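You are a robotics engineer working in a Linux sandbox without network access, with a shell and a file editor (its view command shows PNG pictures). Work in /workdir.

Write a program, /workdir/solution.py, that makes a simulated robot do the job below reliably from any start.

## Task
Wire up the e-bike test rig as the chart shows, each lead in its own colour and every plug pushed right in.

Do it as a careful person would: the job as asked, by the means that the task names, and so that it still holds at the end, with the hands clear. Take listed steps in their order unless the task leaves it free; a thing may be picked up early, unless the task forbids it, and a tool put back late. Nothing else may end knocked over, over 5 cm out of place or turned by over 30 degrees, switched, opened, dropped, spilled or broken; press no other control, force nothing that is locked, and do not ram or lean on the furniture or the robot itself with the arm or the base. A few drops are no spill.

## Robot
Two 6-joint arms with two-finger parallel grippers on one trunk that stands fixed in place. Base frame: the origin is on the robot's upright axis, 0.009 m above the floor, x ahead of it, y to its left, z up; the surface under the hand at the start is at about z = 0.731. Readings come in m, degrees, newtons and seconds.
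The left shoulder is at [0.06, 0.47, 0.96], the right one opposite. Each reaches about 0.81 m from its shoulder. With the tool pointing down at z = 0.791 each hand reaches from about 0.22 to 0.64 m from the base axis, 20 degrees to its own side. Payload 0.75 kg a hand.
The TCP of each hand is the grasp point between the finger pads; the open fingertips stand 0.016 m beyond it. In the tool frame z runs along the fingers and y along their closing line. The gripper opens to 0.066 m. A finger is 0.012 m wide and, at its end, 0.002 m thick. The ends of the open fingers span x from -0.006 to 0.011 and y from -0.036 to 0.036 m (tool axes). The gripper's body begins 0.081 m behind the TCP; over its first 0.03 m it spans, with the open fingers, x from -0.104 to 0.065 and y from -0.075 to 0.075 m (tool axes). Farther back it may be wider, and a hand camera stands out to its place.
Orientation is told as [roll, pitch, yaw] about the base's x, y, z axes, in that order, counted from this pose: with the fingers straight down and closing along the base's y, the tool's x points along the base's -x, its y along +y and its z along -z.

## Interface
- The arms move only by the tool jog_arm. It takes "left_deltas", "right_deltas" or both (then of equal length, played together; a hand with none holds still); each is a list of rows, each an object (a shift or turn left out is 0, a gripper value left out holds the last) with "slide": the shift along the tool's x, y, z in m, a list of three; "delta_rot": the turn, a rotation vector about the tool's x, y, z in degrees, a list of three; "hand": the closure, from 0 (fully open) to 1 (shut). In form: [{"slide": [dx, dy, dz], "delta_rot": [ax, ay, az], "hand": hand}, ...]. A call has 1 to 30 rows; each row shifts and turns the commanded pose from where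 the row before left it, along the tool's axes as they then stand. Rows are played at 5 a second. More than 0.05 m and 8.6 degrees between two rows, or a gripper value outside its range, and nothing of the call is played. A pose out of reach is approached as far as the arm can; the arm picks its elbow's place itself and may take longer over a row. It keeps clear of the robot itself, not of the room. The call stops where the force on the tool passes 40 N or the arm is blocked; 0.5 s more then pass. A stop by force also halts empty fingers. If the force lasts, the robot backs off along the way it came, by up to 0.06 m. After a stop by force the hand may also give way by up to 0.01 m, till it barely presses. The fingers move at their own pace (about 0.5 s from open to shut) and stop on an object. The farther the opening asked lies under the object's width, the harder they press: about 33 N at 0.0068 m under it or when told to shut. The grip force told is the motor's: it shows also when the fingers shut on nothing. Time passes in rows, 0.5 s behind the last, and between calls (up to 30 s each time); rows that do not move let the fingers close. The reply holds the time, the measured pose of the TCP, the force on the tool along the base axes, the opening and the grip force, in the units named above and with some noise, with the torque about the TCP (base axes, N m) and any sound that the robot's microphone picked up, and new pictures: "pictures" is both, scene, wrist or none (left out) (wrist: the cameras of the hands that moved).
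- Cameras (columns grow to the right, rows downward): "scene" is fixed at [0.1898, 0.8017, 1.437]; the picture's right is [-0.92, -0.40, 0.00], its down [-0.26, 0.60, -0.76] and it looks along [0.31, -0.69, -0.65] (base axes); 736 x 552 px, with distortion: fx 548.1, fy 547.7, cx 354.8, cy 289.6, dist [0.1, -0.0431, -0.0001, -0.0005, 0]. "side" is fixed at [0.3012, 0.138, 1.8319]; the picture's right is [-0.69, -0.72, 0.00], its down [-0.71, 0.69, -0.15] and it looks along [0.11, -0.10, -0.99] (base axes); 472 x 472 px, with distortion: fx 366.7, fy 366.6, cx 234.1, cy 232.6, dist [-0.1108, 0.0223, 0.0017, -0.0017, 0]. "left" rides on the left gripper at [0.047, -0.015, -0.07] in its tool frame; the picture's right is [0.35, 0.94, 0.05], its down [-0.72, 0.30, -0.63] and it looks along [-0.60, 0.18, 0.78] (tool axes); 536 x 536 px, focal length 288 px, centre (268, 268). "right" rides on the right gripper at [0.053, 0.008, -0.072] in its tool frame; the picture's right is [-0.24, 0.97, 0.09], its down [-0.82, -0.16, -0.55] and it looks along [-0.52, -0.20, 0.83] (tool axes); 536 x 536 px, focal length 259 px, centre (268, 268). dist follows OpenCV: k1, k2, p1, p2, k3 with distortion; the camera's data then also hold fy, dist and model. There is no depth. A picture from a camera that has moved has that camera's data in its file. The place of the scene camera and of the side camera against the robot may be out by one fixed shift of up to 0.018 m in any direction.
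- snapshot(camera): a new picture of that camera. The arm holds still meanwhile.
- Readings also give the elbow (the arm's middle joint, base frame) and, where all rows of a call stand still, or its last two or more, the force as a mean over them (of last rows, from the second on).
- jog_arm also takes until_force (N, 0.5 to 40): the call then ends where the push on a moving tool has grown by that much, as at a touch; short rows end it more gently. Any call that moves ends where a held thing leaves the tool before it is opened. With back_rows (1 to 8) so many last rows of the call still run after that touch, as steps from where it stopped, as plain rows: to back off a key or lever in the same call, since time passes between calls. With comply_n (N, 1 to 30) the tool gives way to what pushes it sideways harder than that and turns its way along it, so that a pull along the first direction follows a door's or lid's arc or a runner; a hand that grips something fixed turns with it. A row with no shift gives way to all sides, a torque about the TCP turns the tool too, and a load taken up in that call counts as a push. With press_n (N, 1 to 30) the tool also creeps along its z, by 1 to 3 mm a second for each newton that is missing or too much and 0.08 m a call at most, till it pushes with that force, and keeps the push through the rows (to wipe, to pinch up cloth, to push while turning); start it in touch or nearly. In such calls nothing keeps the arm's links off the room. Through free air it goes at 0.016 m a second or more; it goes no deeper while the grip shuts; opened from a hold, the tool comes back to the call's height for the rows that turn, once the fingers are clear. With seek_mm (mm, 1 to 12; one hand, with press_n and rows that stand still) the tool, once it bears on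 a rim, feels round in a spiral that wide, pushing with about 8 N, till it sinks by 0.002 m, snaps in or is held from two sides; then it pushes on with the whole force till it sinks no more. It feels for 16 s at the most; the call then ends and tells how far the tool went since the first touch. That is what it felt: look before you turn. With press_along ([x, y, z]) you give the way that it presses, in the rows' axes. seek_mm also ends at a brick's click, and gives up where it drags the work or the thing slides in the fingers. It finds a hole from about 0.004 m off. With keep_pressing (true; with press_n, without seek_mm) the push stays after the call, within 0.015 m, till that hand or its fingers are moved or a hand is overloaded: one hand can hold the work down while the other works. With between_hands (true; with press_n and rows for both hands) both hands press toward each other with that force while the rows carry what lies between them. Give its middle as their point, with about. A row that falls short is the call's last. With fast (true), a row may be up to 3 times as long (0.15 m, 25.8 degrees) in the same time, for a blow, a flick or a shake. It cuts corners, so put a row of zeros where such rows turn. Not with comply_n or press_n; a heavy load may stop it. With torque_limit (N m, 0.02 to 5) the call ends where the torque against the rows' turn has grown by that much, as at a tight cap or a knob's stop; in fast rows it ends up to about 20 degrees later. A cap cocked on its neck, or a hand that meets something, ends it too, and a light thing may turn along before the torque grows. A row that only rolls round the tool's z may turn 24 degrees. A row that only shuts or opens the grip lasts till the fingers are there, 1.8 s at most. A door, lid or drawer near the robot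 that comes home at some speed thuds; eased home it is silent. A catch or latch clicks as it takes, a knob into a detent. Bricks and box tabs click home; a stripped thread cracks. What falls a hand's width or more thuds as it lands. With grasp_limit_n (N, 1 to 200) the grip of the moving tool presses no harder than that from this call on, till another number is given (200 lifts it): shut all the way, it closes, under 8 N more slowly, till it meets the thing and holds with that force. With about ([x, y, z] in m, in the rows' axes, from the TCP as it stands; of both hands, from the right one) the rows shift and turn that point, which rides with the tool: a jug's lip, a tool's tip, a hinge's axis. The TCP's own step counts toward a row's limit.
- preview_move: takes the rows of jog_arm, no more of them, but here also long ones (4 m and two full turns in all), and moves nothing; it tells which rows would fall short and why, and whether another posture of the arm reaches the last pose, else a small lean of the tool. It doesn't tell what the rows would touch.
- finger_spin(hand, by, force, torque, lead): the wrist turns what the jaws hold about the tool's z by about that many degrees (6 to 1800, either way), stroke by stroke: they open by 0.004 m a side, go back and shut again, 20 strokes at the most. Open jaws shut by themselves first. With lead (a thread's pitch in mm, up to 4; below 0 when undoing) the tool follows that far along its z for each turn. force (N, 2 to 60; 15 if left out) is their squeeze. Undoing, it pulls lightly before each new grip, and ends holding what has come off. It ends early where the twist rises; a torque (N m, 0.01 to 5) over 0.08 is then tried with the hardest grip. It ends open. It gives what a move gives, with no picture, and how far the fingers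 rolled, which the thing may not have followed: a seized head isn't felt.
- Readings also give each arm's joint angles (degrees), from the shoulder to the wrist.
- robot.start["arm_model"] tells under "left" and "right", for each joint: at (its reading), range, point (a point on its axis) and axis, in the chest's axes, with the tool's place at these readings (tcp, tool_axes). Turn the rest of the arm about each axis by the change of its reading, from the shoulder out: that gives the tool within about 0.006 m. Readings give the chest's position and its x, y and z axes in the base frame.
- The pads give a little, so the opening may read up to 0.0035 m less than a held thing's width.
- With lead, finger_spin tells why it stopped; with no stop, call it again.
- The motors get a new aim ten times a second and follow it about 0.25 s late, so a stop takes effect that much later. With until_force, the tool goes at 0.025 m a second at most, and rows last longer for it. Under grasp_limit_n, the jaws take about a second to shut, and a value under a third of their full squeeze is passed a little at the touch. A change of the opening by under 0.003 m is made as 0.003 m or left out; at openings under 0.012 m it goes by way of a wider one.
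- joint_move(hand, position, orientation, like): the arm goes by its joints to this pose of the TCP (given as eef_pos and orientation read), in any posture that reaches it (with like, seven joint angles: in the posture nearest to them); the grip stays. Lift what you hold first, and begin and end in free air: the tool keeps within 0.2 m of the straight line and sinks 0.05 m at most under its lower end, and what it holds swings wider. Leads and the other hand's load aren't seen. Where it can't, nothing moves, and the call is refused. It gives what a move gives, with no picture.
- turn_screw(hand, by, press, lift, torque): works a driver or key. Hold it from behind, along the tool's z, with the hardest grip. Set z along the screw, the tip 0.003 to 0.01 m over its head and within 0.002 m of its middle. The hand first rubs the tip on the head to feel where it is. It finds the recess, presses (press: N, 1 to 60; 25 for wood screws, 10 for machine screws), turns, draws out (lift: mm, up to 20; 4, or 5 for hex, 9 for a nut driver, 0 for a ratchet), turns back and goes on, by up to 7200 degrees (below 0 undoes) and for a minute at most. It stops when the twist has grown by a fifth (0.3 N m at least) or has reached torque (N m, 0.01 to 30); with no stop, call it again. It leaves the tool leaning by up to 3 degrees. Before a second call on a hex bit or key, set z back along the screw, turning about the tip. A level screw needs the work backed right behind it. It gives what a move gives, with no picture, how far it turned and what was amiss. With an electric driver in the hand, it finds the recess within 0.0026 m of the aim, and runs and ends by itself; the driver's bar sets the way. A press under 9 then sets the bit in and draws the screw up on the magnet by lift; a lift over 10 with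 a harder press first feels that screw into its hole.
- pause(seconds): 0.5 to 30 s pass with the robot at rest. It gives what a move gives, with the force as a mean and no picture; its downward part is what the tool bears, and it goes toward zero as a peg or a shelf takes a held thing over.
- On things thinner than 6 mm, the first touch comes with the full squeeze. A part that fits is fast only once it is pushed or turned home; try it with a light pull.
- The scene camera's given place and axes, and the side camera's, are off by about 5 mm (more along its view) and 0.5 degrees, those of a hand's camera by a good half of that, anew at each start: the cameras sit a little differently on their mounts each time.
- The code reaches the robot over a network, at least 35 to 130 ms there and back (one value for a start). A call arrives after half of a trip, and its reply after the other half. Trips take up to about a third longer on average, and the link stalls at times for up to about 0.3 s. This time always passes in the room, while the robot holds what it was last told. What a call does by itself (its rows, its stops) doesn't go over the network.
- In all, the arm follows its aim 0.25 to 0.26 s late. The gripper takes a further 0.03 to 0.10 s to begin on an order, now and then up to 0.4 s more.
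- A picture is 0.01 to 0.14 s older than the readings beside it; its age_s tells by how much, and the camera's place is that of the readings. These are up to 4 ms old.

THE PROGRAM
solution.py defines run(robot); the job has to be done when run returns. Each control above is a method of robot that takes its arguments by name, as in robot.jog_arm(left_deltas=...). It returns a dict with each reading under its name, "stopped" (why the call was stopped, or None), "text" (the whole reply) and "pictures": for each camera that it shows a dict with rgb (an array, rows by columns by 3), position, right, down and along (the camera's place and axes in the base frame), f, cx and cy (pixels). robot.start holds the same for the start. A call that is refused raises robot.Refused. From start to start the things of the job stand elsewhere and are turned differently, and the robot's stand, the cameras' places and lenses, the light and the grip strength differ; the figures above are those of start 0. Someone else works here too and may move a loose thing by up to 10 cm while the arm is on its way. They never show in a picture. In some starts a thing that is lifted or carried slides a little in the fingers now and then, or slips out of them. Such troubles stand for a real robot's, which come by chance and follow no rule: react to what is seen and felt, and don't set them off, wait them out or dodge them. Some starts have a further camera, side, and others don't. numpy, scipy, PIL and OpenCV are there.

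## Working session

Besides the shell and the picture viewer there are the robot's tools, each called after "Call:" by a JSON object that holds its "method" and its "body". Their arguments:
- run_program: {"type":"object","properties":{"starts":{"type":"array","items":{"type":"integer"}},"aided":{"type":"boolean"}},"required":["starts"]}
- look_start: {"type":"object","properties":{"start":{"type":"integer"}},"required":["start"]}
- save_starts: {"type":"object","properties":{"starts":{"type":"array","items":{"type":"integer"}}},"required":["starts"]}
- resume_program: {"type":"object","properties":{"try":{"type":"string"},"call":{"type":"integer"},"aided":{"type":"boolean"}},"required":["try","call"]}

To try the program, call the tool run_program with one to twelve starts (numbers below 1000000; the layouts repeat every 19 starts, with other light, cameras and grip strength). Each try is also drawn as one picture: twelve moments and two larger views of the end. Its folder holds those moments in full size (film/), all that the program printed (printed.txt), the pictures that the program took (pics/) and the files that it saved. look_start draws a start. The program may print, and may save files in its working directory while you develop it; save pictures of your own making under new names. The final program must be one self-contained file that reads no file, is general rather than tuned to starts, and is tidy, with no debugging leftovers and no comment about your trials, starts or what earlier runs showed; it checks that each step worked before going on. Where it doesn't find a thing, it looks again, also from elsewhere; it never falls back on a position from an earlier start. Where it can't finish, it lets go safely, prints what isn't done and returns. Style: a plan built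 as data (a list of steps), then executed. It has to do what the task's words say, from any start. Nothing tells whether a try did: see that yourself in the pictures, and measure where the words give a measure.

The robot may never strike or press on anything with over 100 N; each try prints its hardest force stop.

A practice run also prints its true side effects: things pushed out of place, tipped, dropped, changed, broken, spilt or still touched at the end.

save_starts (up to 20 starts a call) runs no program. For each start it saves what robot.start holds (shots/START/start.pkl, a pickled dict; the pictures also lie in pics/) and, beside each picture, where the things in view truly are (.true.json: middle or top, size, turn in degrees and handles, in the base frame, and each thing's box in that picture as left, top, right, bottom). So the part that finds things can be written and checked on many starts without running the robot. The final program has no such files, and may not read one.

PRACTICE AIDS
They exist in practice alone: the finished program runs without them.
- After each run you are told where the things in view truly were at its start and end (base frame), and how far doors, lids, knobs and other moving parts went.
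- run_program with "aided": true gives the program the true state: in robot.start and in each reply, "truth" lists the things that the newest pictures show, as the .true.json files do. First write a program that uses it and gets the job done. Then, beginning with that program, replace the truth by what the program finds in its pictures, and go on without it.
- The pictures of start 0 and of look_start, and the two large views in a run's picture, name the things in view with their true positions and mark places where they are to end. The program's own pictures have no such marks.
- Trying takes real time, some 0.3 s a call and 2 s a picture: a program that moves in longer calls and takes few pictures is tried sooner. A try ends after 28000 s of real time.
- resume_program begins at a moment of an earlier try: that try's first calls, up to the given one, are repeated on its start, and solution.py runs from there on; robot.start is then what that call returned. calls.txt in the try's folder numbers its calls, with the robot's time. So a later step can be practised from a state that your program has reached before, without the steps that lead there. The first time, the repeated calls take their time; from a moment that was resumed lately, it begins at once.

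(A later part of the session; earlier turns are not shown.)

```bash
cd /workdir; cat src/50_arm* src/60_cell*
```

```text
# ---------------------------------------------------------------------- arms

FINGERS_DOWN = np.diag([-1.0, 1.0, -1.0])
FULL_OPENING = 0.066
FINGERTIP = 0.016
JOINT_STIFFNESS = np.array([45, 265, 235, 80, 170, 50])  # N m per radian
JOINT_LEVERAGE = np.array([1, 2.5, 1, 1, 1, 1])  # a degree to spare is worth most at the shoulder


class Choice(namedtuple("Choice", "cost q what", defaults=(np.inf, None, None))):
    """A way to do something: how bad it is, the joint angles that it begins with, and what it is."""

    def plus(self, cost):
        return self._replace(cost=self.cost + cost)


def cheapest(choices):
    return min(choices, key=lambda choice: choice.cost, default=Choice())


def about(axis, angle):
    c, s = np.cos(angle), np.sin(angle)
    if axis is Z:
        return np.array([[c, -s, 0], [s, c, 0], [0, 0, 1]])
    if axis is Y:
        return np.array([[c, 0, s], [0, 1, 0], [-s, 0, c]])
    return np.array([[1, 0, 0], [0, c, -s], [0, s, c]])


def attitude(heading, tilt=0.0, roll=0.0):
    """The hand with its camera side towards heading, fingertips tilted that way, then rolled."""
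    return about(Z, heading) @ about(X, roll) @ about(Y, -tilt) @ np.diag([1.0, -1.0, -1.0])


def flipped(q):
    """The same pose with the wrist turned over and bent the other way."""
    return wrap(q * (1, 1, 1, 1, -1, 1) + np.pi * np.array([0, 0, 0, 1, 0, 1]))


def winding(q0, q1):
    """About how far the hand turns round the vertical from one posture to another."""
    return (q1 - q0) @ (1, 0, 0, -1, 0, -1)


class Linkage:
    """The arm's ideal geometry in the base frame: a turret, two links and a spherical wrist."""

    def __init__(self, start, side):
        model = start["arm_model"][side]
        chest = frame(start["chest position"], start["chest axes"])
        self.shoulder, elbow, wrist = chest(model["point"])[[1, 3, 5]]
        self.upper, self.fore, self.hand = np.linalg.norm(
            np.diff([self.shoulder, elbow, wrist, chest(model["tcp"])], axis=0), axis=1)
        self.crank = np.arctan2(0.06, 0.3)
        sense = np.sign(model["axis"][0][2])
        self.sense = np.array([sense, 1, 1, sense, 1, sense])
        self.low, self.high = np.delete(model["range"], 2, axis=0).T * DEG

    def angles(self, reading):
        return np.delete(reading, 2) * self.sense * DEG

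    def forward(self, q):
        """The tool's pose and the twist that each joint gives it."""
        turret = about(Z, q[0])
        elbow = self.shoulder + turret @ about(Y, q[1] + self.crank)[:, 2] * self.upper
        forearm = turret @ about(Y, q[1] + q[2]) @ about(Z, q[3])
        wrist = elbow + forearm[:, 2] * self.fore
        R = forearm @ about(Y, q[4]) @ about(Z, q[5])
        tool = Pose(wrist + R[:, 2] * self.hand, R)
        axes = np.array([Z, turret[:, 1], turret[:, 1], forearm[:, 2], forearm[:, 1], R[:, 2]])
        levers = tool.p - np.array([self.shoulder, self.shoulder, elbow, wrist, wrist, wrist])
        return tool, np.vstack([np.cross(axes, levers).T, axes.T])

    def inverse(self, pose, near=None):
        """Joint angles for the pose, continuing from near, or else with the wrist bent down."""
        x, y, z = pose.p - pose.R[:, 2] * self.hand - self.shoulder
        cosine = (x * x + y * y + z * z - self.upper ** 2 - self.fore ** 2) / (2 * self.upper * self.fore)
        bend = np.arccos(np.clip(cosine, -1, 1))
        lean = np.arctan2(np.hypot(x, y), z) - np.arctan2(self.fore * np.sin(bend),
                                                          self.upper + self.fore * np.cos(bend))
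        heading = np.arctan2(y, x)
        M = (about(Z, heading) @ about(Y, lean + bend)).T @ pose.R
        q = np.array([heading, lean - self.crank, bend + self.crank, np.arctan2(M[1, 2], M[0, 2]),
                      np.arccos(np.clip(M[2, 2], -1, 1)), np.arctan2(M[2, 1], -M[2, 0])])
        if near is None:
            return q
        return near + min(wrap(q - near), wrap(flipped(q) - near), key=np.linalg.norm)

    def loads(self, q):
        """The torque of the arm's weight about each joint, roughly, less its usual value."""
        tool, J = self.forward(q)
        hand = J[2] - np.cross(J[3:].T, tool.R[:, 2])[:, 2] * (self.hand - 0.09)
        upper, fore = np.sin(q[1] + self.crank), np.sin(q[1] + q[2])
        return np.array([0, 3.8 * upper + 1.3 * fore - 7, 1.3 * fore - 3.5, 0, 0, 0]) - 7.5 * hand

    def room(self, q):
        """How far the joints are from their limits, and the elbow from being nearly straight."""
        spare = np.minimum(q - self.low, self.high - q) * JOINT_LEVERAGE
        return min(spare.min(), q[2] - self.crank - 14 * DEG)

    def strain(self, q):
        """How awkward the posture is; infinite if it is out of reach."""
        room = self.room(q)
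        if room < 5 * DEG:
            return np.inf
        return (max(0.35 - room, 0) / 0.12) ** 2 + (max(0.35 - abs(q[4]), 0) / 0.08) ** 2

    def route(self, q0, q1, arch=0.0):
        """Postures that take the TCP straight or in an arch to the second, the wrist turning evenly.

        Where the wrist goes from one bend to the other, it does not turn while it is nearly straight.
        """
        first, last = self.forward(q0)[0].p, self.forward(q1)[0].p
        parts = np.linspace(0, 1, 2 + int(max(np.linalg.norm(last - first) / 0.02, np.abs(q1 - q0).max() / 0.07)))
        knots, wrists = (0, 1), np.array([q0, q1])[:, 3:]
        if q0[4] * q1[4] < 0:
            middle, bend = wrists.mean(axis=0) * (1, 0, 1), np.sign(q0[4]) * 14 * DEG * Y
            knots, wrists = (0, 0.46, 0.54, 1), np.array([q0[3:], middle + bend, middle - bend, q1[3:]])
        path = [q0]
        for t in parts[1:-1]:
            q = np.r_[path[-1][:3], [np.interp(t, knots, angles) for angles in wrists.T]]
            for _ in range(4):
                tool, J = self.forward(q)
                miss = first + t * (last - first) + arch * np.sin(np.pi * t) * Z - tool.p
                q[:3] += np.linalg.solve(J[:3, :3].T @ J[:3, :3] + 1e-4 * np.eye(3), J[:3, :3].T @ miss)
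                q[2] = max(q[2], self.crank + 16 * DEG)
            path.append(q)
        return np.array(path + [q1])


class Slack:
    """Learns how far each joint's command must lead it, by its load and direction of travel."""

    def __init__(self):
        self.state = np.zeros((6, 6))
        self.state[:, 2] = np.array([0.17, 0.75, 0.45, 0.1, 0.22, 0.05]) * DEG
        self.size = np.array([0.15, 0.5, 0.4, 0.5, 0.25, 0.2]) * DEG
        self.spread = np.array([np.diag((np.array([1, 1, 0.7, 0.3, 0.2, 0.2]) * size) ** 2)
                                for size in self.size])

    @staticmethod
    def features(loads, way):
        return np.stack([np.ones(6), loads, way, way * loads, way > 0, way < 0], axis=1)

    def lead(self, loads, way):
        return (self.features(loads, way) * self.state).sum(1)

    def learn(self, loads, way, lead, noise, distance):
        for j, feature in enumerate(self.features(loads, way)):
            drift = (self.size[j] * (0.05 + min(distance, 0.25))) ** 2
            self.spread[j] += np.diag([0, 0, 0, 0, drift, drift])
            surprise = lead[j] - feature @ self.state[j]
            gain = self.spread[j] @ feature
            gain /= max(feature @ gain + noise[j] ** 2, (surprise / 2.5) ** 2)
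            self.state[j] += gain * surprise
            self.spread[j] -= np.outer(gain, feature @ self.spread[j])


class Arm:
    """One arm: its readings, its command, and where its hand truly is in the rig frame.

    The truth differs from the readings by errors that are estimated from pictures of the rig:
    the base's place (4), the joints' zeros (6), their sag (6) and the camera's seat (6).
    """

    def __init__(self, start, side):
        self.side, self.sign = side, 1 if side == "left" else -1
        self.linkage, self.slack, self.palette = Linkage(start, side), Slack(), Palette()
        self.read(start)
        self.command, self.way = self.reading, np.zeros(6)
        self.astray = True  # the command is not known exactly
        self.held = self.taken = None  # the plug in the fingers: in the tool frame, and as it lay
        self.seat = self.reading.inv() @ camera_pose(start["pictures"][side])
        self.rig = Pose()
        self.zeros, self.sag = np.zeros(6), np.zeros(6)
        self.spread = np.diag(np.r_[0.03, 0.03, 0.025, 0.12, 1e-4, 0.015, 0.02, [0.04] * 3,
                                    1e-4, 0.001, 0.002, 0.01, 0.01, 1e-4, [0.004] * 3, [0.006] * 3] ** 2)

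    def read(self, reply):
        angles = reply[self.side + "_orientation"]
        self.reading = Pose(reply[self.side + "_eef_pos"],
                            Rotation.from_euler("xyz", angles, degrees=True).as_matrix() @ FINGERS_DOWN)
        self.q = self.linkage.inverse(self.reading, self.linkage.angles(reply[self.side + "_joint angles"]))
        self.width = reply[self.side + "_width"]
        self.force = np.array(reply[self.side + "_contact_force"])

    def error(self, q):
        return self.zeros + self.sag * self.linkage.loads(q)

    def tool_at(self, q):
        return self.rig.inv() @ self.linkage.forward(q + self.error(q))[0]

    @property
    def tool(self):
        return self.tool_at(self.q)

    def joints_for(self, tool, near=None):
        q = self.linkage.inverse(self.rig @ tool, near)
        return q - self.error(q)

    def postures(self, *tools):
        """For either wrist posture that reaches all these nearby poses: its strain and last joint angles."""
        usual = self.linkage.inverse(self.rig @ tools[0])
        for near in (usual, flipped(usual)):
            if self.linkage.room(near) > 0:
                joints = [self.joints_for(tool, near) for tool in tools]
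                strain = max(map(self.linkage.strain, joints)) + 0.7 * (near is not usual)
                if strain < np.inf:
                    yield Choice(strain, joints[-1])

    def give(self, point, force):
        """By how much the command must be ahead for this point of the tool to press with this force."""
        tool, J = self.linkage.forward(self.q)
        force = self.rig.R @ force
        return J @ (J.T @ np.r_[force, np.cross(tool.R @ point, force)] / JOINT_STIFFNESS)

    def calibrate(self, view, marks, guess=None, learn=True):
        """Place the view by the rig's marks and learn from it. Returns how many marks agree."""
        tool, J = self.linkage.forward(self.q + self.error(self.q))
        camera = tool @ self.seat
        J[:3] -= skew(camera.p - tool.p) @ J[3:]
        by_rig = -np.c_[np.eye(6, 3), np.r_[np.cross(Z, camera.p - self.rig.p), Z]]
        H = np.kron(np.eye(2), self.rig.R.T) @ np.c_[by_rig, J, J * self.linkage.loads(self.q),
                                                     np.kron(np.eye(2), tool.R)]
        prior = self.rig.inv() @ camera
        spread = H @ self.spread @ H.T + np.diag([0.001] * 3 + [0.005] * 3) ** 2 * (1 if learn else 16)
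        nearest = min(np.linalg.norm(mark.middle - prior.p) for mark in marks)
        doubt = np.sqrt(np.diag(spread)[:3].max() + np.diag(spread)[3:].max() * nearest ** 2)
        reach = max(min(4 * doubt, 0.036) * view.f / nearest, 10)
        view.pose = guess or prior
        agree, information = register(view, marks, prior, spread, (reach, 6, 2))
        surprise = view.pose.minus(prior)
        trace("cal", self.side, agree, surprise * MMDEG, float(surprise @ np.linalg.solve(spread, surprise)))
        if agree < 3 or surprise @ np.linalg.solve(spread, surprise) > 8 * agree:
            view.pose = prior
            return 0
        if learn and agree >= 5:
            gain = self.spread @ H.T @ np.linalg.inv(spread)
            change = gain @ surprise
            self.spread -= gain @ (spread - np.linalg.inv(information + np.linalg.inv(spread))) @ gain.T
            self.rig = self.rig.plus(np.r_[change[:3], 0, 0, change[3]])
            self.zeros += change[4:10]
            self.sag += change[10:16]
            self.seat = self.seat.plus(change[16:])
        return agree

    def at_ease(self):
        """The command under which the arm stays where it is and presses on nothing."""
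        return self.linkage.forward(self.q + self.slack.lead(self.linkage.loads(self.q), np.zeros(6)))[0]

    def commands(self, path):
        """Commanded poses that take the joints along the path in spite of their friction."""
        poses = []
        for before, q in zip(path, path[1:]):
            self.way = np.where(np.abs(q - before) > 0.02 * DEG, np.sign(q - before), self.way)
            poses.append(self.linkage.forward(q + self.slack.lead(self.linkage.loads(q), self.way))[0])
        return poses

    def rows(self, poses, pace, least=1e-9):
        """Rows through the commanded poses, each at most pace times as long as an ordinary one.

        The way to each pose counts as at least so many ordinary rows.
        """
        poses = [self.command] + poses
        twists = np.array([b.minus(a) for a, b in zip(poses, poses[1:])])
        lengths = np.maximum(np.linalg.norm(twists[:, :3], axis=1) / 0.049,
                             np.linalg.norm(twists[:, 3:], axis=1) / (8.4 * DEG)).clip(least)
        along = np.r_[0, np.cumsum(lengths)]
        rows = []
        for s in np.linspace(0, along[-1], int(np.ceil(along[-1] / pace)) + 1)[1:]:
            i = min(np.searchsorted(along, s), len(twists)) - 1
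            pose = poses[i].plus(twists[i] * (s - along[i]) / lengths[i])
            step = self.command.inv() @ pose
            rows.append({"slide": step.p.tolist(), "delta_rot": (rotvec(step.R) / DEG).tolist()})
            self.command = pose
        return rows

    def learn_slack(self, path):
        """Compare readings and command after a free move, for the joints that ran steadily to its end."""
        lead = self.linkage.inverse(self.command, self.q) - self.q
        turned = np.cumsum(np.diff(path, axis=0)[::-1] * self.way < 0, axis=0) > 0
        run = np.abs(np.diff(path, axis=0)[::-1] * ~turned).sum(axis=0)
        steady = run > np.where(turned[-1], 3 * DEG, 0.15 * DEG)
        noise = 0.1 * self.slack.size + 0.05 * DEG * np.array([0, 0, 0, 1, 0, 1]) / max(np.sin(self.q[4]), 0.05)
        self.slack.learn(self.linkage.loads(self.q), self.way, lead, np.where(steady, noise, np.inf),
                         np.abs(path[-1] - path[0])[:3].max())
        keep("slack" + self.side, (self.q.copy(), lead, self.way * steady))
        trace("slack", self.side, "lead", lead / DEG, "way", "".join("-0+"[int(w) + 1] for w in self.way * steady), "miss", self.linkage.forward(self.q)[0].minus(self.linkage.forward(path[-1])[0]) * MMDEG)


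# -------------------------------------------------------- moving and looking

STILL = {"slide": [0, 0, 0]}
CARRY_Z = 0.032
TRUNK_FRONT = 0.205  # in the base frame


class Setback(Exception):
    """Something did not work this time."""


def closure(opening):
    return float(np.clip(1 - opening / FULL_OPENING, 0, 1))


@lru_cache(64)
def hand_points(opening):
    """Points on the hand in tool axes: the fingers' edges, then the gripper's body and camera."""
    fingers = [(0.001 + edge * (0.007 + 0.25 * back), side * (opening / 2 + outer * (0.002 + 0.41 * back)),
                FINGERTIP - back)
               for back in np.linspace(0, 0.097, 13) for edge in (-1, 1) for side in (-1, 1) for outer in (0, 1)]
    body = list(product(np.linspace(-0.104, 0.065, 9), (-0.03, -0.01, 0.01, 0.03), (-0.081, -0.125)))
    camera = list(product((0.035, 0.075), (-0.035, 0.035), (-0.07, -0.1)))
    return np.array(fingers), np.array(body + camera)


def clearance(arm, tool, opening, filled=()):
    """How far the hand is from the rig, from plugs in these sockets and, with its body, from table and trunk."""
    fingers, body = (tool(points) for points in hand_points(opening))
    x, y, z = np.vstack([fingers, body]).T
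    gaps = [np.maximum(front - x, z - top) for front, top in RIG_STEPS]
    gaps += [np.max([-0.045 - x, np.abs(y - socket) - 0.008, z - 0.008], axis=0) for socket in filled]
    return min(np.min(gaps), body[:, 2].min() - TABLE_Z - 0.012, arm.rig(body)[:, 0].min() - TRUNK_FRONT)


def straight_path(arm, poses):
    """Postures along straight lines through the poses."""
    path = [arm.q]
    for pose in poses:
        q = arm.joints_for(pose, path[-1])
        if arm.linkage.room(q) < 0:
            raise Setback(f"the {arm.side} arm cannot reach there")
        path.extend(arm.linkage.route(path[-1], q)[1:])


class Cell:
    """The robot at the rig. Poses are those of the hand's TCP in the rig frame."""

    def __init__(self, robot):
        self.robot = robot
        self.arms = [Arm(robot.start, side) for side in ("left", "right")]
        self.marks = []
        self.filled = {}  # for the y of each socket that holds a plug, its colour
        self.leads = np.full(GRID.shape[:2], -1)  # the lead colour last seen at each point of the table
        self.hints = {}  # for each colour, the y at which to look first for its plugs
        self.picks = []  # the step and the posture of every pick so far
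        self.laid = {}  # for a step, where its plug was last laid down
        self.trailing = {}  # for a step, the heading of the lead's other plug
        self.troubles = {}  # for each step of the plan, its last setback

    def anchors(self, colour):
        """Where the lead's cord leaves those of its plugs that are in sockets, as seen from above."""
        return [np.array([-0.045, y, LYING_Z]) for y in self.filled if self.filled[y] == colour]

    def note(self, reply):
        for arm in self.arms:
            arm.read(reply)
        return reply

    def resync(self, arm):
        """Make the arm's command known again, by ordering it outright to where it stands."""
        pose = arm.at_ease()
        angles = Rotation.from_matrix(pose.R @ FINGERS_DOWN).as_euler("xyz", degrees=True)
        with suppress(self.robot.Refused):
            self.note(self.robot.joint_move(hand=arm.side, position=pose.p.tolist(), orientation=angles.tolist(),
                                            like=np.insert(arm.q * arm.linkage.sense / DEG, 2, 0).tolist()))
            arm.command, arm.astray = pose, False

    def play(self, arm, rows, look=False, **options):
        """Play the arm's rows. Returns the last reply."""
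        for first in range(0, len(rows), 30):
            options[arm.side + "_deltas"] = rows[first:first + 30]
            options["pictures"] = "wrist" if look and first + 30 >= len(rows) else "none"
            reply = self.note(self.robot.jog_arm(**options))
            if reply["stopped"] or "out of reach" in reply["text"]:
                arm.command, arm.astray = arm.reading if reply["stopped"] else arm.command, True
                raise Setback(f"a move was cut short ({reply['stopped'] or 'out of reach'})")
        return reply

    def follow(self, arm, path, pace=1.0, opening=None, look=False):
        """Take the arm through the postures in free air; with look, return the view from the last."""
        swings = np.abs(np.diff(path, axis=0)).max(axis=1) / (11 * DEG) + 1e-9
        rows = arm.rows(arm.commands(path), pace, swings) + [STILL] * (2 if look else 1)
        if opening is not None:
            rows[0]["hand"] = closure(opening)
        reply = self.play(arm, rows, look, fast=pace > 1)
        if np.abs(arm.q - path[-1]).max() > 45 * DEG:
            raise Setback(f"the {arm.side} wrist did not follow")
        arm.learn_slack(path)
        return self.view(arm, reply) if look else None

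    def move(self, arm, *poses, **manner):
        """Take the hand straight through poses that are close by."""
        return self.follow(arm, straight_path(arm, poses), **manner)

    def view(self, arm, reply, learn=True):
        view = View(reply["pictures"][arm.side], arm.tool @ arm.seat, arm.seat, arm.palette)
        if self.marks:
            view.agree = arm.calibrate(view, self.marks, learn=learn)
            arm.palette.learn(view)
            view.rgb /= arm.palette.white
        keep(arm.side, (view.pose.p, view.pose.R)); keep("looks", (arm.seat.p, arm.seat.R, arm.palette.white, arm.palette.hues))
        return view

    def fly(self, arm, q, pace=2.0, tries=3, **manner):
        """Take the hand to a posture by a way that keeps clear of the table and the rig."""
        if arm.tool.p[2] < CARRY_Z - 0.005:
            self.move(arm, arm.tool.shifted((CARRY_Z + 0.012 - arm.tool.p[2]) * Z), pace=0.5)
        if arm.astray:
            self.resync(arm)
        path = max((arm.linkage.route(arm.q, q, arch) for arch in (0, 0.03, 0.07, 0.14)),
                   key=lambda path: min(0.015, *(clearance(arm, arm.tool_at(q), arm.width, self.filled)
                                                 for q in path)))
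        try:
            return self.follow(arm, path, pace, **manner)
        except Setback:
            if tries > 1 and abs(arm.q[4]) < 8 * DEG:  # the wrist has stuck where it is straight
                return self.fly(arm, q, 0.9 * pace, tries - 1, **manner)
            raise

    def rest(self, arm):
        """Let the hand wait high up in front of its own shoulder."""
        pose = Pose(arm.linkage.shoulder + (0.3, -0.04 * arm.sign, 0.02), FINGERS_DOWN)
        if np.linalg.norm(arm.reading.p - pose.p) > 0.05:
            self.fly(arm, arm.linkage.inverse(pose))

    def travel(self, arm, choice, **manner):
        """Fly to the chosen posture, with the other hand out of the way."""
        if choice.cost == np.inf:
            raise Setback(f"the {arm.side} arm cannot reach there")
        self.rest(self.arms[arm is self.arms[0]])
        return self.fly(arm, choice.q, **manner)

    def look_at(self, target, ray, distance, headings, arms=None, inward=12 * DEG):
        """Look at the target along about this ray, with the arm that does so most easily.

        The line of sight leans inward from the fingers' direction, towards their tips.
        """
        def choices(distance):
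            sight = about(Y, -inward) @ Z
            for heading, tilt, roll in product(headings, range(-70, 51, 10), (-30, -15, 0, 15, 30)):
                R = attitude(heading * DEG, tilt * DEG, roll * DEG)
                askew = np.arccos(min(R @ sight @ unit(np.array(ray)), 1)) / DEG
                for arm in (arms or self.arms) if askew < 40 else ():
                    pose = Pose(target - R @ (distance * sight + arm.seat.p), R)
                    q = arm.joints_for(pose)
                    if clearance(arm, pose, FULL_OPENING) > 0.035:
                        cost = 0.4 * arm.linkage.strain(q) + (askew / 12) ** 2 + 0.3 * np.abs(q - arm.q).max()
                        yield Choice(cost, q, arm)

        for stretch in (1, 1.3, 1.7):
            best = cheapest(choices(stretch * distance))
            if best.cost < np.inf:
                return self.travel(best.what, best, look=True, opening=FULL_OPENING)
        raise Setback("no hand can look there")


# -------------------------------------------------------------------- survey

def find_rig(cell):
    """Find the rig with one hand's camera, and give both arms that first idea of its place."""
    for y, tilt, arm in product((0.17, 0.31, 0.05, 0.45), (-42, -30), cell.arms):
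        pose = Pose((0.36, y * arm.sign, 0.94), attitude(np.pi, tilt * DEG))
        view = cell.travel(arm, cheapest(arm.postures(pose)), look=True)
        rig, agree = spot_rig(view)
        trace("spot", arm.side, agree)
        if agree >= 17:
            for each in cell.arms:
                each.rig = Pose(rig.p, about(Z, rotvec(rig.R)[2]))
            cell.marks = controller_marks() + socket_marks()
            arm.calibrate(view, cell.marks, guess=rig.inv() @ view.pose)
            return
    raise Setback("the rig was not found")


def read_labels(cell):
    """The names on the port blocks, from left to right."""
    fixed, legend = controller_marks() + socket_marks(), Legend(PORT_NAMES)
    cell.marks = fixed + [mark for name, y in product(PORT_NAMES, BLOCK_Y)
                          for mark in label_marks(name, y, len(name))]
    for y, distance in ((0.2, 0.3), (0.26, 0.24), (0.14, 0.34)):
        for side in (1, -1):
            with suppress(Setback):
                view = cell.look_at((0, y * side, 0.01), (1, 0, -1), distance, [180])
                if view.agree:
                    legend.add(label_scores(view))
        trace("labels", legend.reading(), np.sort(legend.scores)[:, -2:])
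        if legend.reading():
            cell.marks = fixed + [mark for name, y in zip(legend.reading(), BLOCK_Y)
                                  for mark in label_marks(name, y, 2)]
            return legend.reading()
    raise Setback("the port labels could not be read")


def read_chart(cell):
    """The chart's rows: controller number, lead colour and port name."""
    legends = Legend(NUMBERS), Legend(COLOURS), Legend(PORT_NAMES)
    for y, z in ((0, 0.04), (-0.1, -0.02), (0.1, -0.02), (-0.1, 0.1), (0.1, 0.1), (-0.25, 0.04), (0.25, 0.04)):
        with suppress(Setback):
            view = cell.look_at(CHART_MIDDLE + (0, y, z), (1, 0, -0.35), 0.48, [165, 180, 195])
            for legend, scores in zip(legends, chart_scores(view)):
                legend.add(scores)
                trace("chart", legend.reading(), np.sort(legend.scores)[:, -2:])
        if all(legend.reading() for legend in legends):
            return list(zip(*(legend.reading() for legend in legends)))
    raise Setback("the chart could not be read")


def tune(cell, arm):
    """Look at the rig with the hand turned several ways, to learn how its camera truly sits."""
    y = np.clip(arm.rig.inv()(arm.linkage.shoulder)[1] * arm.sign - 0.3, 0.22, 0.33) * arm.sign
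    for distance, headings in ((0.3, [160, 180, 200]), (0.19, [-90, -60, 60, 90]), (0.19, [-20, 0, 20])):
        with suppress(Setback):
            cell.look_at((0, y, 0.01), (0.5, 0, -1), distance, headings, [arm])


def loose_plugs(cell, view):
    """The plugs that lie loose in this view. Also notes where the leads run."""
    top, shown = top_view(view)
    names = np.where(shown, view.palette.names(top), -1)
    cell.leads = np.where(shown & past_fingers(view, GRID) | (names >= 0), names, cell.leads)
    plugs = [plug for plug in lying_plugs(view, names, top.max(axis=2))
             if all(apart(view.on_level(view.project(plug.middle), 0), plugged(colour, y).middle) > 0.018
                    for y, colour in cell.filled.items() if colour == plug.colour)]
    trace("loose", *[f"{p.colour}({p.middle[0]*1e3:.0f},{p.middle[1]*1e3:.0f},{p.middle[2]*1e3:.1f},{p.heading/DEG:.0f},{p.axis[2]/DEG:.0f},{p.share*100:.0f}%)" for p in plugs])
    keep("loose", [tuple(p) for p in plugs])
    return plugs


def look_at_table(cell, y, x=-0.135, ray=-Z, distance=0.34):
    return loose_plugs(cell, cell.look_at((x, y, TABLE_Z), ray, distance, (-20, 0, 20, 160, 180, 200), inward=22 * DEG))


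def cord_ends(cell, colour):
    """Where the lead was last seen to end, away from its socket: a guess at a plug that cannot be made out."""
    points = GRID[(cell.leads == COLOURS.index(colour)) & OPEN_TABLE]
    points = points[::1 + len(points) // 600]
    ends = []
    for point in points:
        near = points[apart(points, point) < 0.04]
        if len(near) > len(points) / 25 and all(apart(point, anchor) > 0.06 for anchor in cell.anchors(colour)):
            ends.append((point, point - near.mean(axis=0)))
    ends.sort(key=lambda end: np.linalg.norm(end[1]))
    return [Plug(colour, point - 0.005 * unit(outward), unit(outward)) for point, outward in ends[-1:]]


def find_plugs(cell, colour):
    """Look for the lead's loose plugs, first where they are likely to be, then from elsewhere."""
    hint = np.clip(cell.hints.get(colour, 0), -0.32, 0.32)
    places = sorted((hint, -0.3, -0.1, 0.1, 0.3), key=lambda y: abs(y - hint) + (0 < abs(y - hint) < 0.08))
    count, plugs = 2 - len(cell.anchors(colour)), []
    cell.leads[cell.leads == COLOURS.index(colour)] = -1
    for sight in ((-0.135, 0.1 * X - Z, 0.34), (-0.12, 0.45 * X - Z, 0.25), (-0.23, -0.2 * X - Z, 0.28)):
        for y in places:
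            with suppress(Setback):
                seen = look_at_table(cell, y, *sight)
                plugs = distinct(plugs + [plug for plug in seen if plug.colour == colour])[:count]
            if sum(plug.share > 0.7 for plug in plugs) == count:
                break
        if plugs:
            return plugs
    plugs = cord_ends(cell, colour)
    if not plugs:
        raise Setback(f"no loose {colour} plug was found")
    return plugs
```

```bash
cd /workdir; cat src/70_pick* src/80_insert*
```

```text
# ------------------------------------------------------------------ picking up

# How to take a lying plug: the hand's lean, the fingers' place along the body and their opening.
Grip = namedtuple("Grip", "tilt roll along opening", defaults=(25 * DEG, 0, -0.003, 0.024))
HOVER_OPENING = 0.036
LEG = 0.19  # a lead is a springy U; this is the length of each of its two fairly stiff legs
CORD_ALONG = -0.02  # a grip farther back than this takes the plug by its cord


def grip_pose(plug, grip):
    """The hand round the lying plug, with its lowest fingertip on the table."""
    R = attitude(plug.heading, grip.tilt + np.arcsin(plug.axis[2]), grip.roll)
    overlap = (BODY_RADIUS - np.abs(R[2, :2]) @ (0.007, BODY_RADIUS)) / -R[2, 2]
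    middle = plug.middle - np.clip(plug.middle[2] - LYING_Z, -0.003, 0.003) * Z
    return Pose(middle + grip.along * plug.axis - R @ (0.001, 0, FINGERTIP - overlap), R)


def in_hand(plug, grip):
    return plug.moved(grip_pose(plug, grip).inv())


def tightness(room):
    return (max(0.008 - room, 0) / 0.003) ** 2


def descents(cell, arm, pose, plug, opening):
    """The postures from which the hand can be lowered to this pose at a plug on the table."""
    hover = pose.shifted(0.07 * Z - 0.03 * direction(plug.heading))
    for strain, q, _ in arm.postures(pose, hover):
        room = min(clearance(arm, pose, opening, cell.filled), clearance(arm, hover, HOVER_OPENING, cell.filled))
        if room > 0:
            yield Choice(strain + tightness(room), q)


def straightened(cell, plug, grip):
    """The plug as it would lie if its cord ran straight to it from where this grip takes hold."""
    if grip.along > CORD_ALONG:
        return plug
    cord = cv2.GaussianBlur(0.7 * (cell.leads == COLOURS.index(plug.colour)) + 0.3 * (cell.leads >= 0), (0, 0), 1.5)
    point, heading = plug.middle + CORD_ALONG * plug.axis, plug.heading
    point[2], bends = LYING_Z, np.linspace(-0.7, 0.7, 21)
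    for _ in range(round((CORD_ALONG - grip.along) / 0.01)):
        probes = point - direction(heading + bends)[:, None] * np.linspace(0.005, 0.025, 9)[:, None]
        heading += bends[np.argmax(on_grid(cord, probes).mean(axis=1) - 0.1 * bends ** 2)]
        point = point - 0.01 * direction(heading)
    return Plug(plug.colour, point - grip.along * direction(heading), direction(heading))


def crowding(cell, plug, grip):
    """The cost of the leads that lie where the fingers come down for this grip, or worse, on what they take."""
    offsets = GRID[cell.leads >= 0] - plug.middle
    ahead, aside = offsets @ direction(plug.heading), np.abs(offsets @ direction(plug.heading + np.pi / 2))
    own = (cell.leads[cell.leads >= 0] == COLOURS.index(plug.colour)) & (aside < BODY_RADIUS + 0.0025)
    under = (np.abs(ahead - grip.along - 0.002) < 0.009) & (aside < grip.opening / 2 + 0.004)
    return np.where(aside < 0.005, 24, 6)[under & ~own].sum() * (GRID_STEP / 0.01) ** 2


def free_grip(cell, arm, plug, grip):
    """The grip with the fingers placed where the leads are least in their way."""
    def cost(other):
        room = clearance(arm, grip_pose(plug, other), other.opening, cell.filled)
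        return (crowding(cell, plug, other) + tightness(room)
                + ((other.along - grip.along) / 0.005) ** 2 + (grip.opening - other.opening) / 0.01)

    return min((grip._replace(along=grip.along + shift, opening=min(grip.opening, opening))
                for shift, opening in product((-0.005, -0.0025, 0, 0.0025, 0.005), (1, 0.02))), key=cost)


def grips_plug(arm):
    return 0.009 < arm.width < 0.0145


def see_held(arm, view, trust=1.0):
    """Find the held plug in the hand's view. Returns it in the rig frame.

    One view tells its distance and pitch only roughly; a small change of these is trusted by this much.
    """
    def edges(_, plug):
        points, normals = upper_edges(view, plug)
        camera_side = view.tool.R[:, 1] * np.sign(arm.seat.p[1])
        shown = ((points - plug.middle) @ camera_side < 0.0045) | past_fingers(view, points)
        return points[shown], normals[shown]

    if not grips_plug(arm):
        raise Setback("the fingers hold no plug")
    known = arm.held._replace(axis=unit(arm.held.axis * (1, 0, 1)))
    seen = clearest(fit_plug(view, known.shifted(slip * known.axis).moved(view.tool),
                             (0.004, 0.002, 0.003, 0.006, 0.2), 0.003, edges)
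                    for slip in (0, -0.004, 0.004, -0.008, 0.008)).moved(view.tool.inv())
    trace("held", seen.share, seen.middle * 1e3, seen.axis / DEG, "tip", seen.moved(view.tool).tip * 1e3, seen.moved(view.tool).axis[1:] / DEG, "w", arm.width * 1e3)
    keep("plug", tuple(seen.moved(view.tool)))
    if seen.share < 0.52:
        raise Setback("the plug does not lie right in the fingers")
    if seen.axis @ known.axis > np.cos(12 * DEG) and np.linalg.norm(seen.middle - known.middle) < 0.006:
        ray = unit(seen.middle - arm.seat.p)
        seen = Plug(seen.colour, seen.middle + (1 - trust) * ray * ((known.middle - seen.middle) @ ray),
                    unit(seen.axis + (1 - trust) * (known.axis - seen.axis)))
    arm.held = seen
    return seen.moved(view.tool)


def ease_off(cell, arm):
    """Take the push off the hand."""
    with suppress(Setback):
        cell.play(arm, arm.rows([arm.at_ease()], 0.25))


def let_go(cell, arm, opening=Grip().opening):
    ease_off(cell, arm)
    arm.held = None
    cell.play(arm, [{"hand": closure(opening)}])


def settle(cell, arm, pose, free):
    """Set the fingertips gently down on the table in this pose; in the air the upward force reads as free."""
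    for rise in (0.004, 0, -0.003, -0.006, -0.009, -0.012):
        path = straight_path(arm, [pose.shifted(rise * Z)])
        cell.play(arm, arm.rows(arm.commands(path), 0.15) + [STILL])
        trace("lower", arm.tool.minus(pose) * MMDEG, arm.force)
        if arm.force[2] > free + 7 or rise < 0 and arm.tool.p[2] < pose.p[2] - rise / 2:
            break
    if arm.force[2] > free + 12:
        ease_off(cell, arm)


def lower(cell, arm, pose, **manner):
    """Bring the hand down onto the table from above. Returns how the upward force reads in the air."""
    cell.move(arm, pose.shifted(0.05 * Z), pose.shifted(0.018 * Z), pace=0.4, **manner)
    free = arm.force[2]
    settle(cell, arm, pose, free)
    return free


def take(cell, arm, plug, grip):
    """Close the fingers on the plug or its cord, and lift it. Returns the view of it."""
    arm.held, pose = in_hand(plug, grip), grip_pose(plug, grip)
    cell.play(arm, [{"hand": 1}, STILL])
    trace("grasp", grip.along * 1e3, grip.opening * 1e3, arm.width * 1e3)
    by_cord = grip.along < CORD_ALONG
    if not (arm.width > 0.001 if by_cord else grips_plug(arm)):
        raise Setback("the fingers did not get the lead")
    back = -direction(plug.heading)
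    drawn = pose.shifted(0.008 * Z + 0.025 * back)
    buried = not by_cord and crowding(cell, plug, Grip(along=BODY_LENGTH / 2, opening=0)) > 6
    way = [drawn] if buried and clearance(arm, drawn, arm.width, cell.filled) > 0.003 else []
    return cell.move(arm, *way, pose.shifted((CARRY_Z - plug.middle[2]) * Z + 0.02 * back), pace=0.3, look=True)


def pick_up(cell, arm, plug, grip):
    """Take up a lying plug with about this grip. Returns the view of it in the fingers."""
    arm.taken = straightened(cell, plug, grip)
    grip = free_grip(cell, arm, arm.taken, grip)
    lower(cell, arm, grip_pose(arm.taken, grip), opening=grip.opening)
    return take(cell, arm, arm.taken, grip)


def laying_pose(held, spot, roll=0.0):
    """The hand's pose that puts the held plug where the spot plug is."""
    R = attitude(0, np.arctan2(held.axis[2], held.axis[0]))
    R = about(Z, spot.heading) @ about(X, roll) @ turn(np.cross(R @ held.axis, X)) @ R
    return Pose(spot.middle - R @ held.middle, R)


# ----------------------------------------------------------------- plugging in

MOUTH_DEPTH = 0.0008  # from here on the socket holds the pin's tip from the sides
TAPER_DEPTH = 0.0017  # a pin that stops short of this has missed the socket
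STAYING_DEPTH = 0.005  # from here on a plug stays in the socket by itself
HOME_DEPTH = PIN_LENGTH - 0.0007
PUSH_STEP = 0.0012
FORCE_STEP, FORCE_LIMIT, PULL_LIMIT = 1.5, 33, 30  # newtons


def socket_pose(held, y, depth, roll, rise=0.0):
    """The hand's pose that puts the held plug's pin this deep into the socket at y."""
    return laying_pose(held, plugged(held.colour, y, depth), roll).shifted(rise * Z)


def entries(cell, step, arm, held):
    """The postures, each with the hand's roll, from which the held plug can be pushed into its socket.

    The camera judges the plug best if it lies in the fingers at a middling tilt.
    """
    tilt_cost = (max(abs(np.arcsin(held.axis[2]) / DEG - 30) - 11, 0) / 1.5) ** 2
    for roll in np.arange(-49, 50, 7) * DEG:
        home = socket_pose(held, step.y, PIN_LENGTH, roll)
        for strain, q, _ in arm.postures(home, socket_pose(held, step.y, -0.04, roll, CARRY_Z)):
            if clearance(arm, home, Grip().opening, cell.filled.keys() - {step.y}) > 0.001:
                yield Choice(strain + tilt_cost + (roll / (12 * DEG)) ** 2, q, roll)


def carry(cell, step, q, heading, goals, last_heading=0.0):
    """The best of the goals for a plug that is held in this posture with this heading.

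    Turned the wrong way round, it would put a loop into its lead: it must keep to its own side of
    the lead's other plug.
    """
    side = np.sign(step.y - step.other_y)
    free_side = side * 110 * DEG if step.other_y in cell.filled else cell.trailing.get(step, 0) + side * 70 * DEG
    wanted = wrap(last_heading - free_side) - wrap(heading - free_side)

    def cost(goal):
        turned = winding(q, goal.q)
        return 25 * (abs(turned - wanted) > np.pi) + (turned / (130 * DEG)) ** 2 + 0.5 * (q[4] * goal.q[4] < 0)

    return cheapest(goal.plus(cost(goal)) for goal in goals)


def draped(view, plug):
    """Whether a cord hangs over the held plug's pin."""
    pin = view.colours(plug.shoulder + np.outer(np.linspace(0.2, 0.8, 12) * PIN_LENGTH, plug.axis))
    return np.mean(np.isfinite(hues_of(pin, 0.65))) > 0.15


def push(cell, arm, plug, y, roll, rise=0.0):
    """Push the held plug, last seen as given, straight on into the socket. Returns whether it snapped.

    The arm is soft and the plug pivots easily in the fingers. So the hand goes in short steps, is
    steered back onto the socket's axis after each, and pushes harder only while the plug sticks.
    """
    held = plug.moved(arm.tool.inv())
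    lead, force, aim = arm.command.minus(arm.reading), 0.0, plug.tip[0]
    deepest, idle, since_snap = aim, 0, 0
    for _ in range(60):
        plug = held.moved(arm.tool)
        depth = plug.tip[0]
        deepest, idle = (depth, 0) if depth > deepest + 0.0005 else (deepest, idle + 1)
        missed = depth < TAPER_DEPTH and (force > 5 or idle > 9)
        trace("push", force, plug.tip * 1e3 - y * 1e3 * Y, arm.rig.R.T @ arm.force, lead[:3] * 1e3)
        if missed or depth > PIN_LENGTH + 0.001 or since_snap > 2 or -arm.force @ arm.rig.R[:, 0] > FORCE_LIMIT:
            break
        height = rise * np.interp(depth, (0.003, 0.006), (1, 0.4))
        off_axis, stride = (plug.middle - (0, y, height)) * (0, 1, 1), PUSH_STEP
        if depth < MOUTH_DEPTH:
            lead[:3] += 0.5 * arm.rig.R @ (max(aim - depth, 0) * X - off_axis)
            stride *= 0.4 if np.linalg.norm(off_axis) > 0.0008 - 0.2 * depth else 1
        else:
            lead[:3] -= 0.5 * arm.rig.R @ (off_axis - off_axis.clip(-0.0005, 0.0005))
            force += FORCE_STEP * (aim - depth > 0.0005)
        aim = min(aim + 0.0005, depth) + stride
        target = arm.linkage.forward(arm.joints_for(socket_pose(held, y, aim, roll, height), arm.q))[0]
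        reply = cell.play(arm, arm.rows([target.plus(lead + arm.give(held.tip, force * X))], 0.15))
        since_snap += since_snap > 0 or "snap" in str(reply.get("heard"))
    return since_snap > 0


def depth_held(cell, arm):
    """Look how deep the held plug's pin is in its socket."""
    return see_held(arm, cell.view(arm, cell.play(arm, [STILL], look=True), learn=False), trust=0.4).tip[0]


def try_push(cell, arm, *aim):
    """Push the held plug and tell how deep its pin then is."""
    with suppress(Setback):
        if push(cell, arm, *aim):
            return PIN_LENGTH
    return depth_held(cell, arm)


def depth_seen(view, step):
    """How deep a plug of the step's colour is in its socket; zero if the view shows none there."""
    plug = clearest(fit_plug(view, plugged(step.colour, step.y, depth), (0.004, 0.001, 0.0007, 0.03, 0.02), 0.003)
                    for depth in (PIN_LENGTH, STAYING_DEPTH))
    trace("seen", step.colour, step.y, plug.share, plug.tip * 1e3 - step.y * 1e3 * Y, plug.axis[1:] / DEG)
    keep("plug", tuple(plug))
    return max(plug.tip[0], 0) if plug.share > 0.5 and abs(plug.tip[1] - step.y) < 0.003 else 0


def leave(cell, step, arm):
    """Leave the held plug in the socket, draw the hand back and see that the plug is right in."""
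    cell.filled[step.y] = step.colour
    let_go(cell, arm)
    view = cell.move(arm, arm.tool.shifted(0.045 * Z - 0.025 * X), pace=0.3, look=True)
    if depth_seen(view, step) < HOME_DEPTH:
        raise Setback("the plug is not right in")


def plug_in(cell, step, arm):
    """Take the held plug to its socket, push it in and leave it there. After a miss, aim higher or lower."""
    choice = carry(cell, step, arm.q, arm.held.moved(arm.tool).heading, entries(cell, step, arm, arm.held))
    see_held(arm, cell.travel(arm, choice, pace=0.7, look=True), trust=0.6)
    y, roll = step.y, choice.what
    trace("entry", choice.cost, roll / DEG, choice.q / DEG)
    for rise in (0.0003, 0.0025, -0.002, 0.0045):
        cell.move(arm, socket_pose(arm.held, y, -0.026, roll, rise + 0.006),
                  socket_pose(arm.held, y, -0.014, roll, rise + 0.003), pace=0.25)
        view = cell.move(arm, socket_pose(arm.held, y, -0.007, roll, rise + 0.001), pace=0.08, look=True)
        plug = see_held(arm, view, trust=0.3)
        if draped(view, plug):
            raise Setback("a cord hangs over the plug's pin")
        if try_push(cell, arm, plug, y, roll, rise) > STAYING_DEPTH:
            return leave(cell, step, arm)
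        ease_off(cell, arm)
        cell.move(arm, arm.tool.shifted(-0.02 * X), pace=0.15)
        if arm.astray:
            cell.resync(arm)
    raise Setback("the plug did not go into the socket")


def pull_out(cell, step, arm):
    """Draw the held plug back out of the step's socket."""
    ease_off(cell, arm)
    eased = arm.command
    for force in np.arange(4, PULL_LIMIT, FORCE_STEP):
        if arm.tool(arm.held.tip)[0] > -0.002:
            cell.play(arm, arm.rows([eased.plus(arm.give(arm.held.tip, -force * X))], 0.15))
    ease_off(cell, arm)
    if depth_held(cell, arm) > 0:
        raise Setback("the plug sticks half way in")
    del cell.filled[step.y]


def press_home(cell, step, afresh):
    """Look closely at a plug that was left in its socket; if need be, take hold of it and push it home.

    With afresh, one that stands well out is drawn out and put in anew.
    """
    holds = [in_hand(plugged(step.colour, step.y), Grip(tilt * DEG, along=-0.006)) for tilt in (25, 35, 18)]
    choice = cheapest(Choice(cost + k, q, (arm, held, roll)) for arm, (k, held) in product(cell.arms, enumerate(holds))
                      for cost, q, roll in entries(cell, step, arm, held))
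    if choice.cost == np.inf:
        raise Setback("no hand reaches the socket")
    y, (arm, held, roll) = step.y, choice.what
    depth = depth_seen(cell.travel(arm, choice, opening=Grip().opening, look=True), step)
    if not depth:
        del cell.filled[y]
        cell.hints[step.colour] = y
        raise Setback("the plug has come out of the socket")
    if depth < HOME_DEPTH:
        cell.move(arm, socket_pose(held, y, depth - 0.012, roll, 0.012), pace=0.25)
        cell.move(arm, socket_pose(held, y, depth, roll), pace=0.08)
        arm.held, arm.taken = held, plugged(step.colour, y)
        with suppress(Setback):
            view = cell.view(arm, cell.play(arm, [{"hand": 1}, STILL], look=True), learn=False)
            depth = try_push(cell, arm, plugged(step.colour, y, see_held(arm, view).tip[0]), y, roll)
            if afresh and depth < HOME_DEPTH - 0.001:
                pull_out(cell, step, arm)
        (leave if y in cell.filled else plug_in)(cell, step, arm)
```

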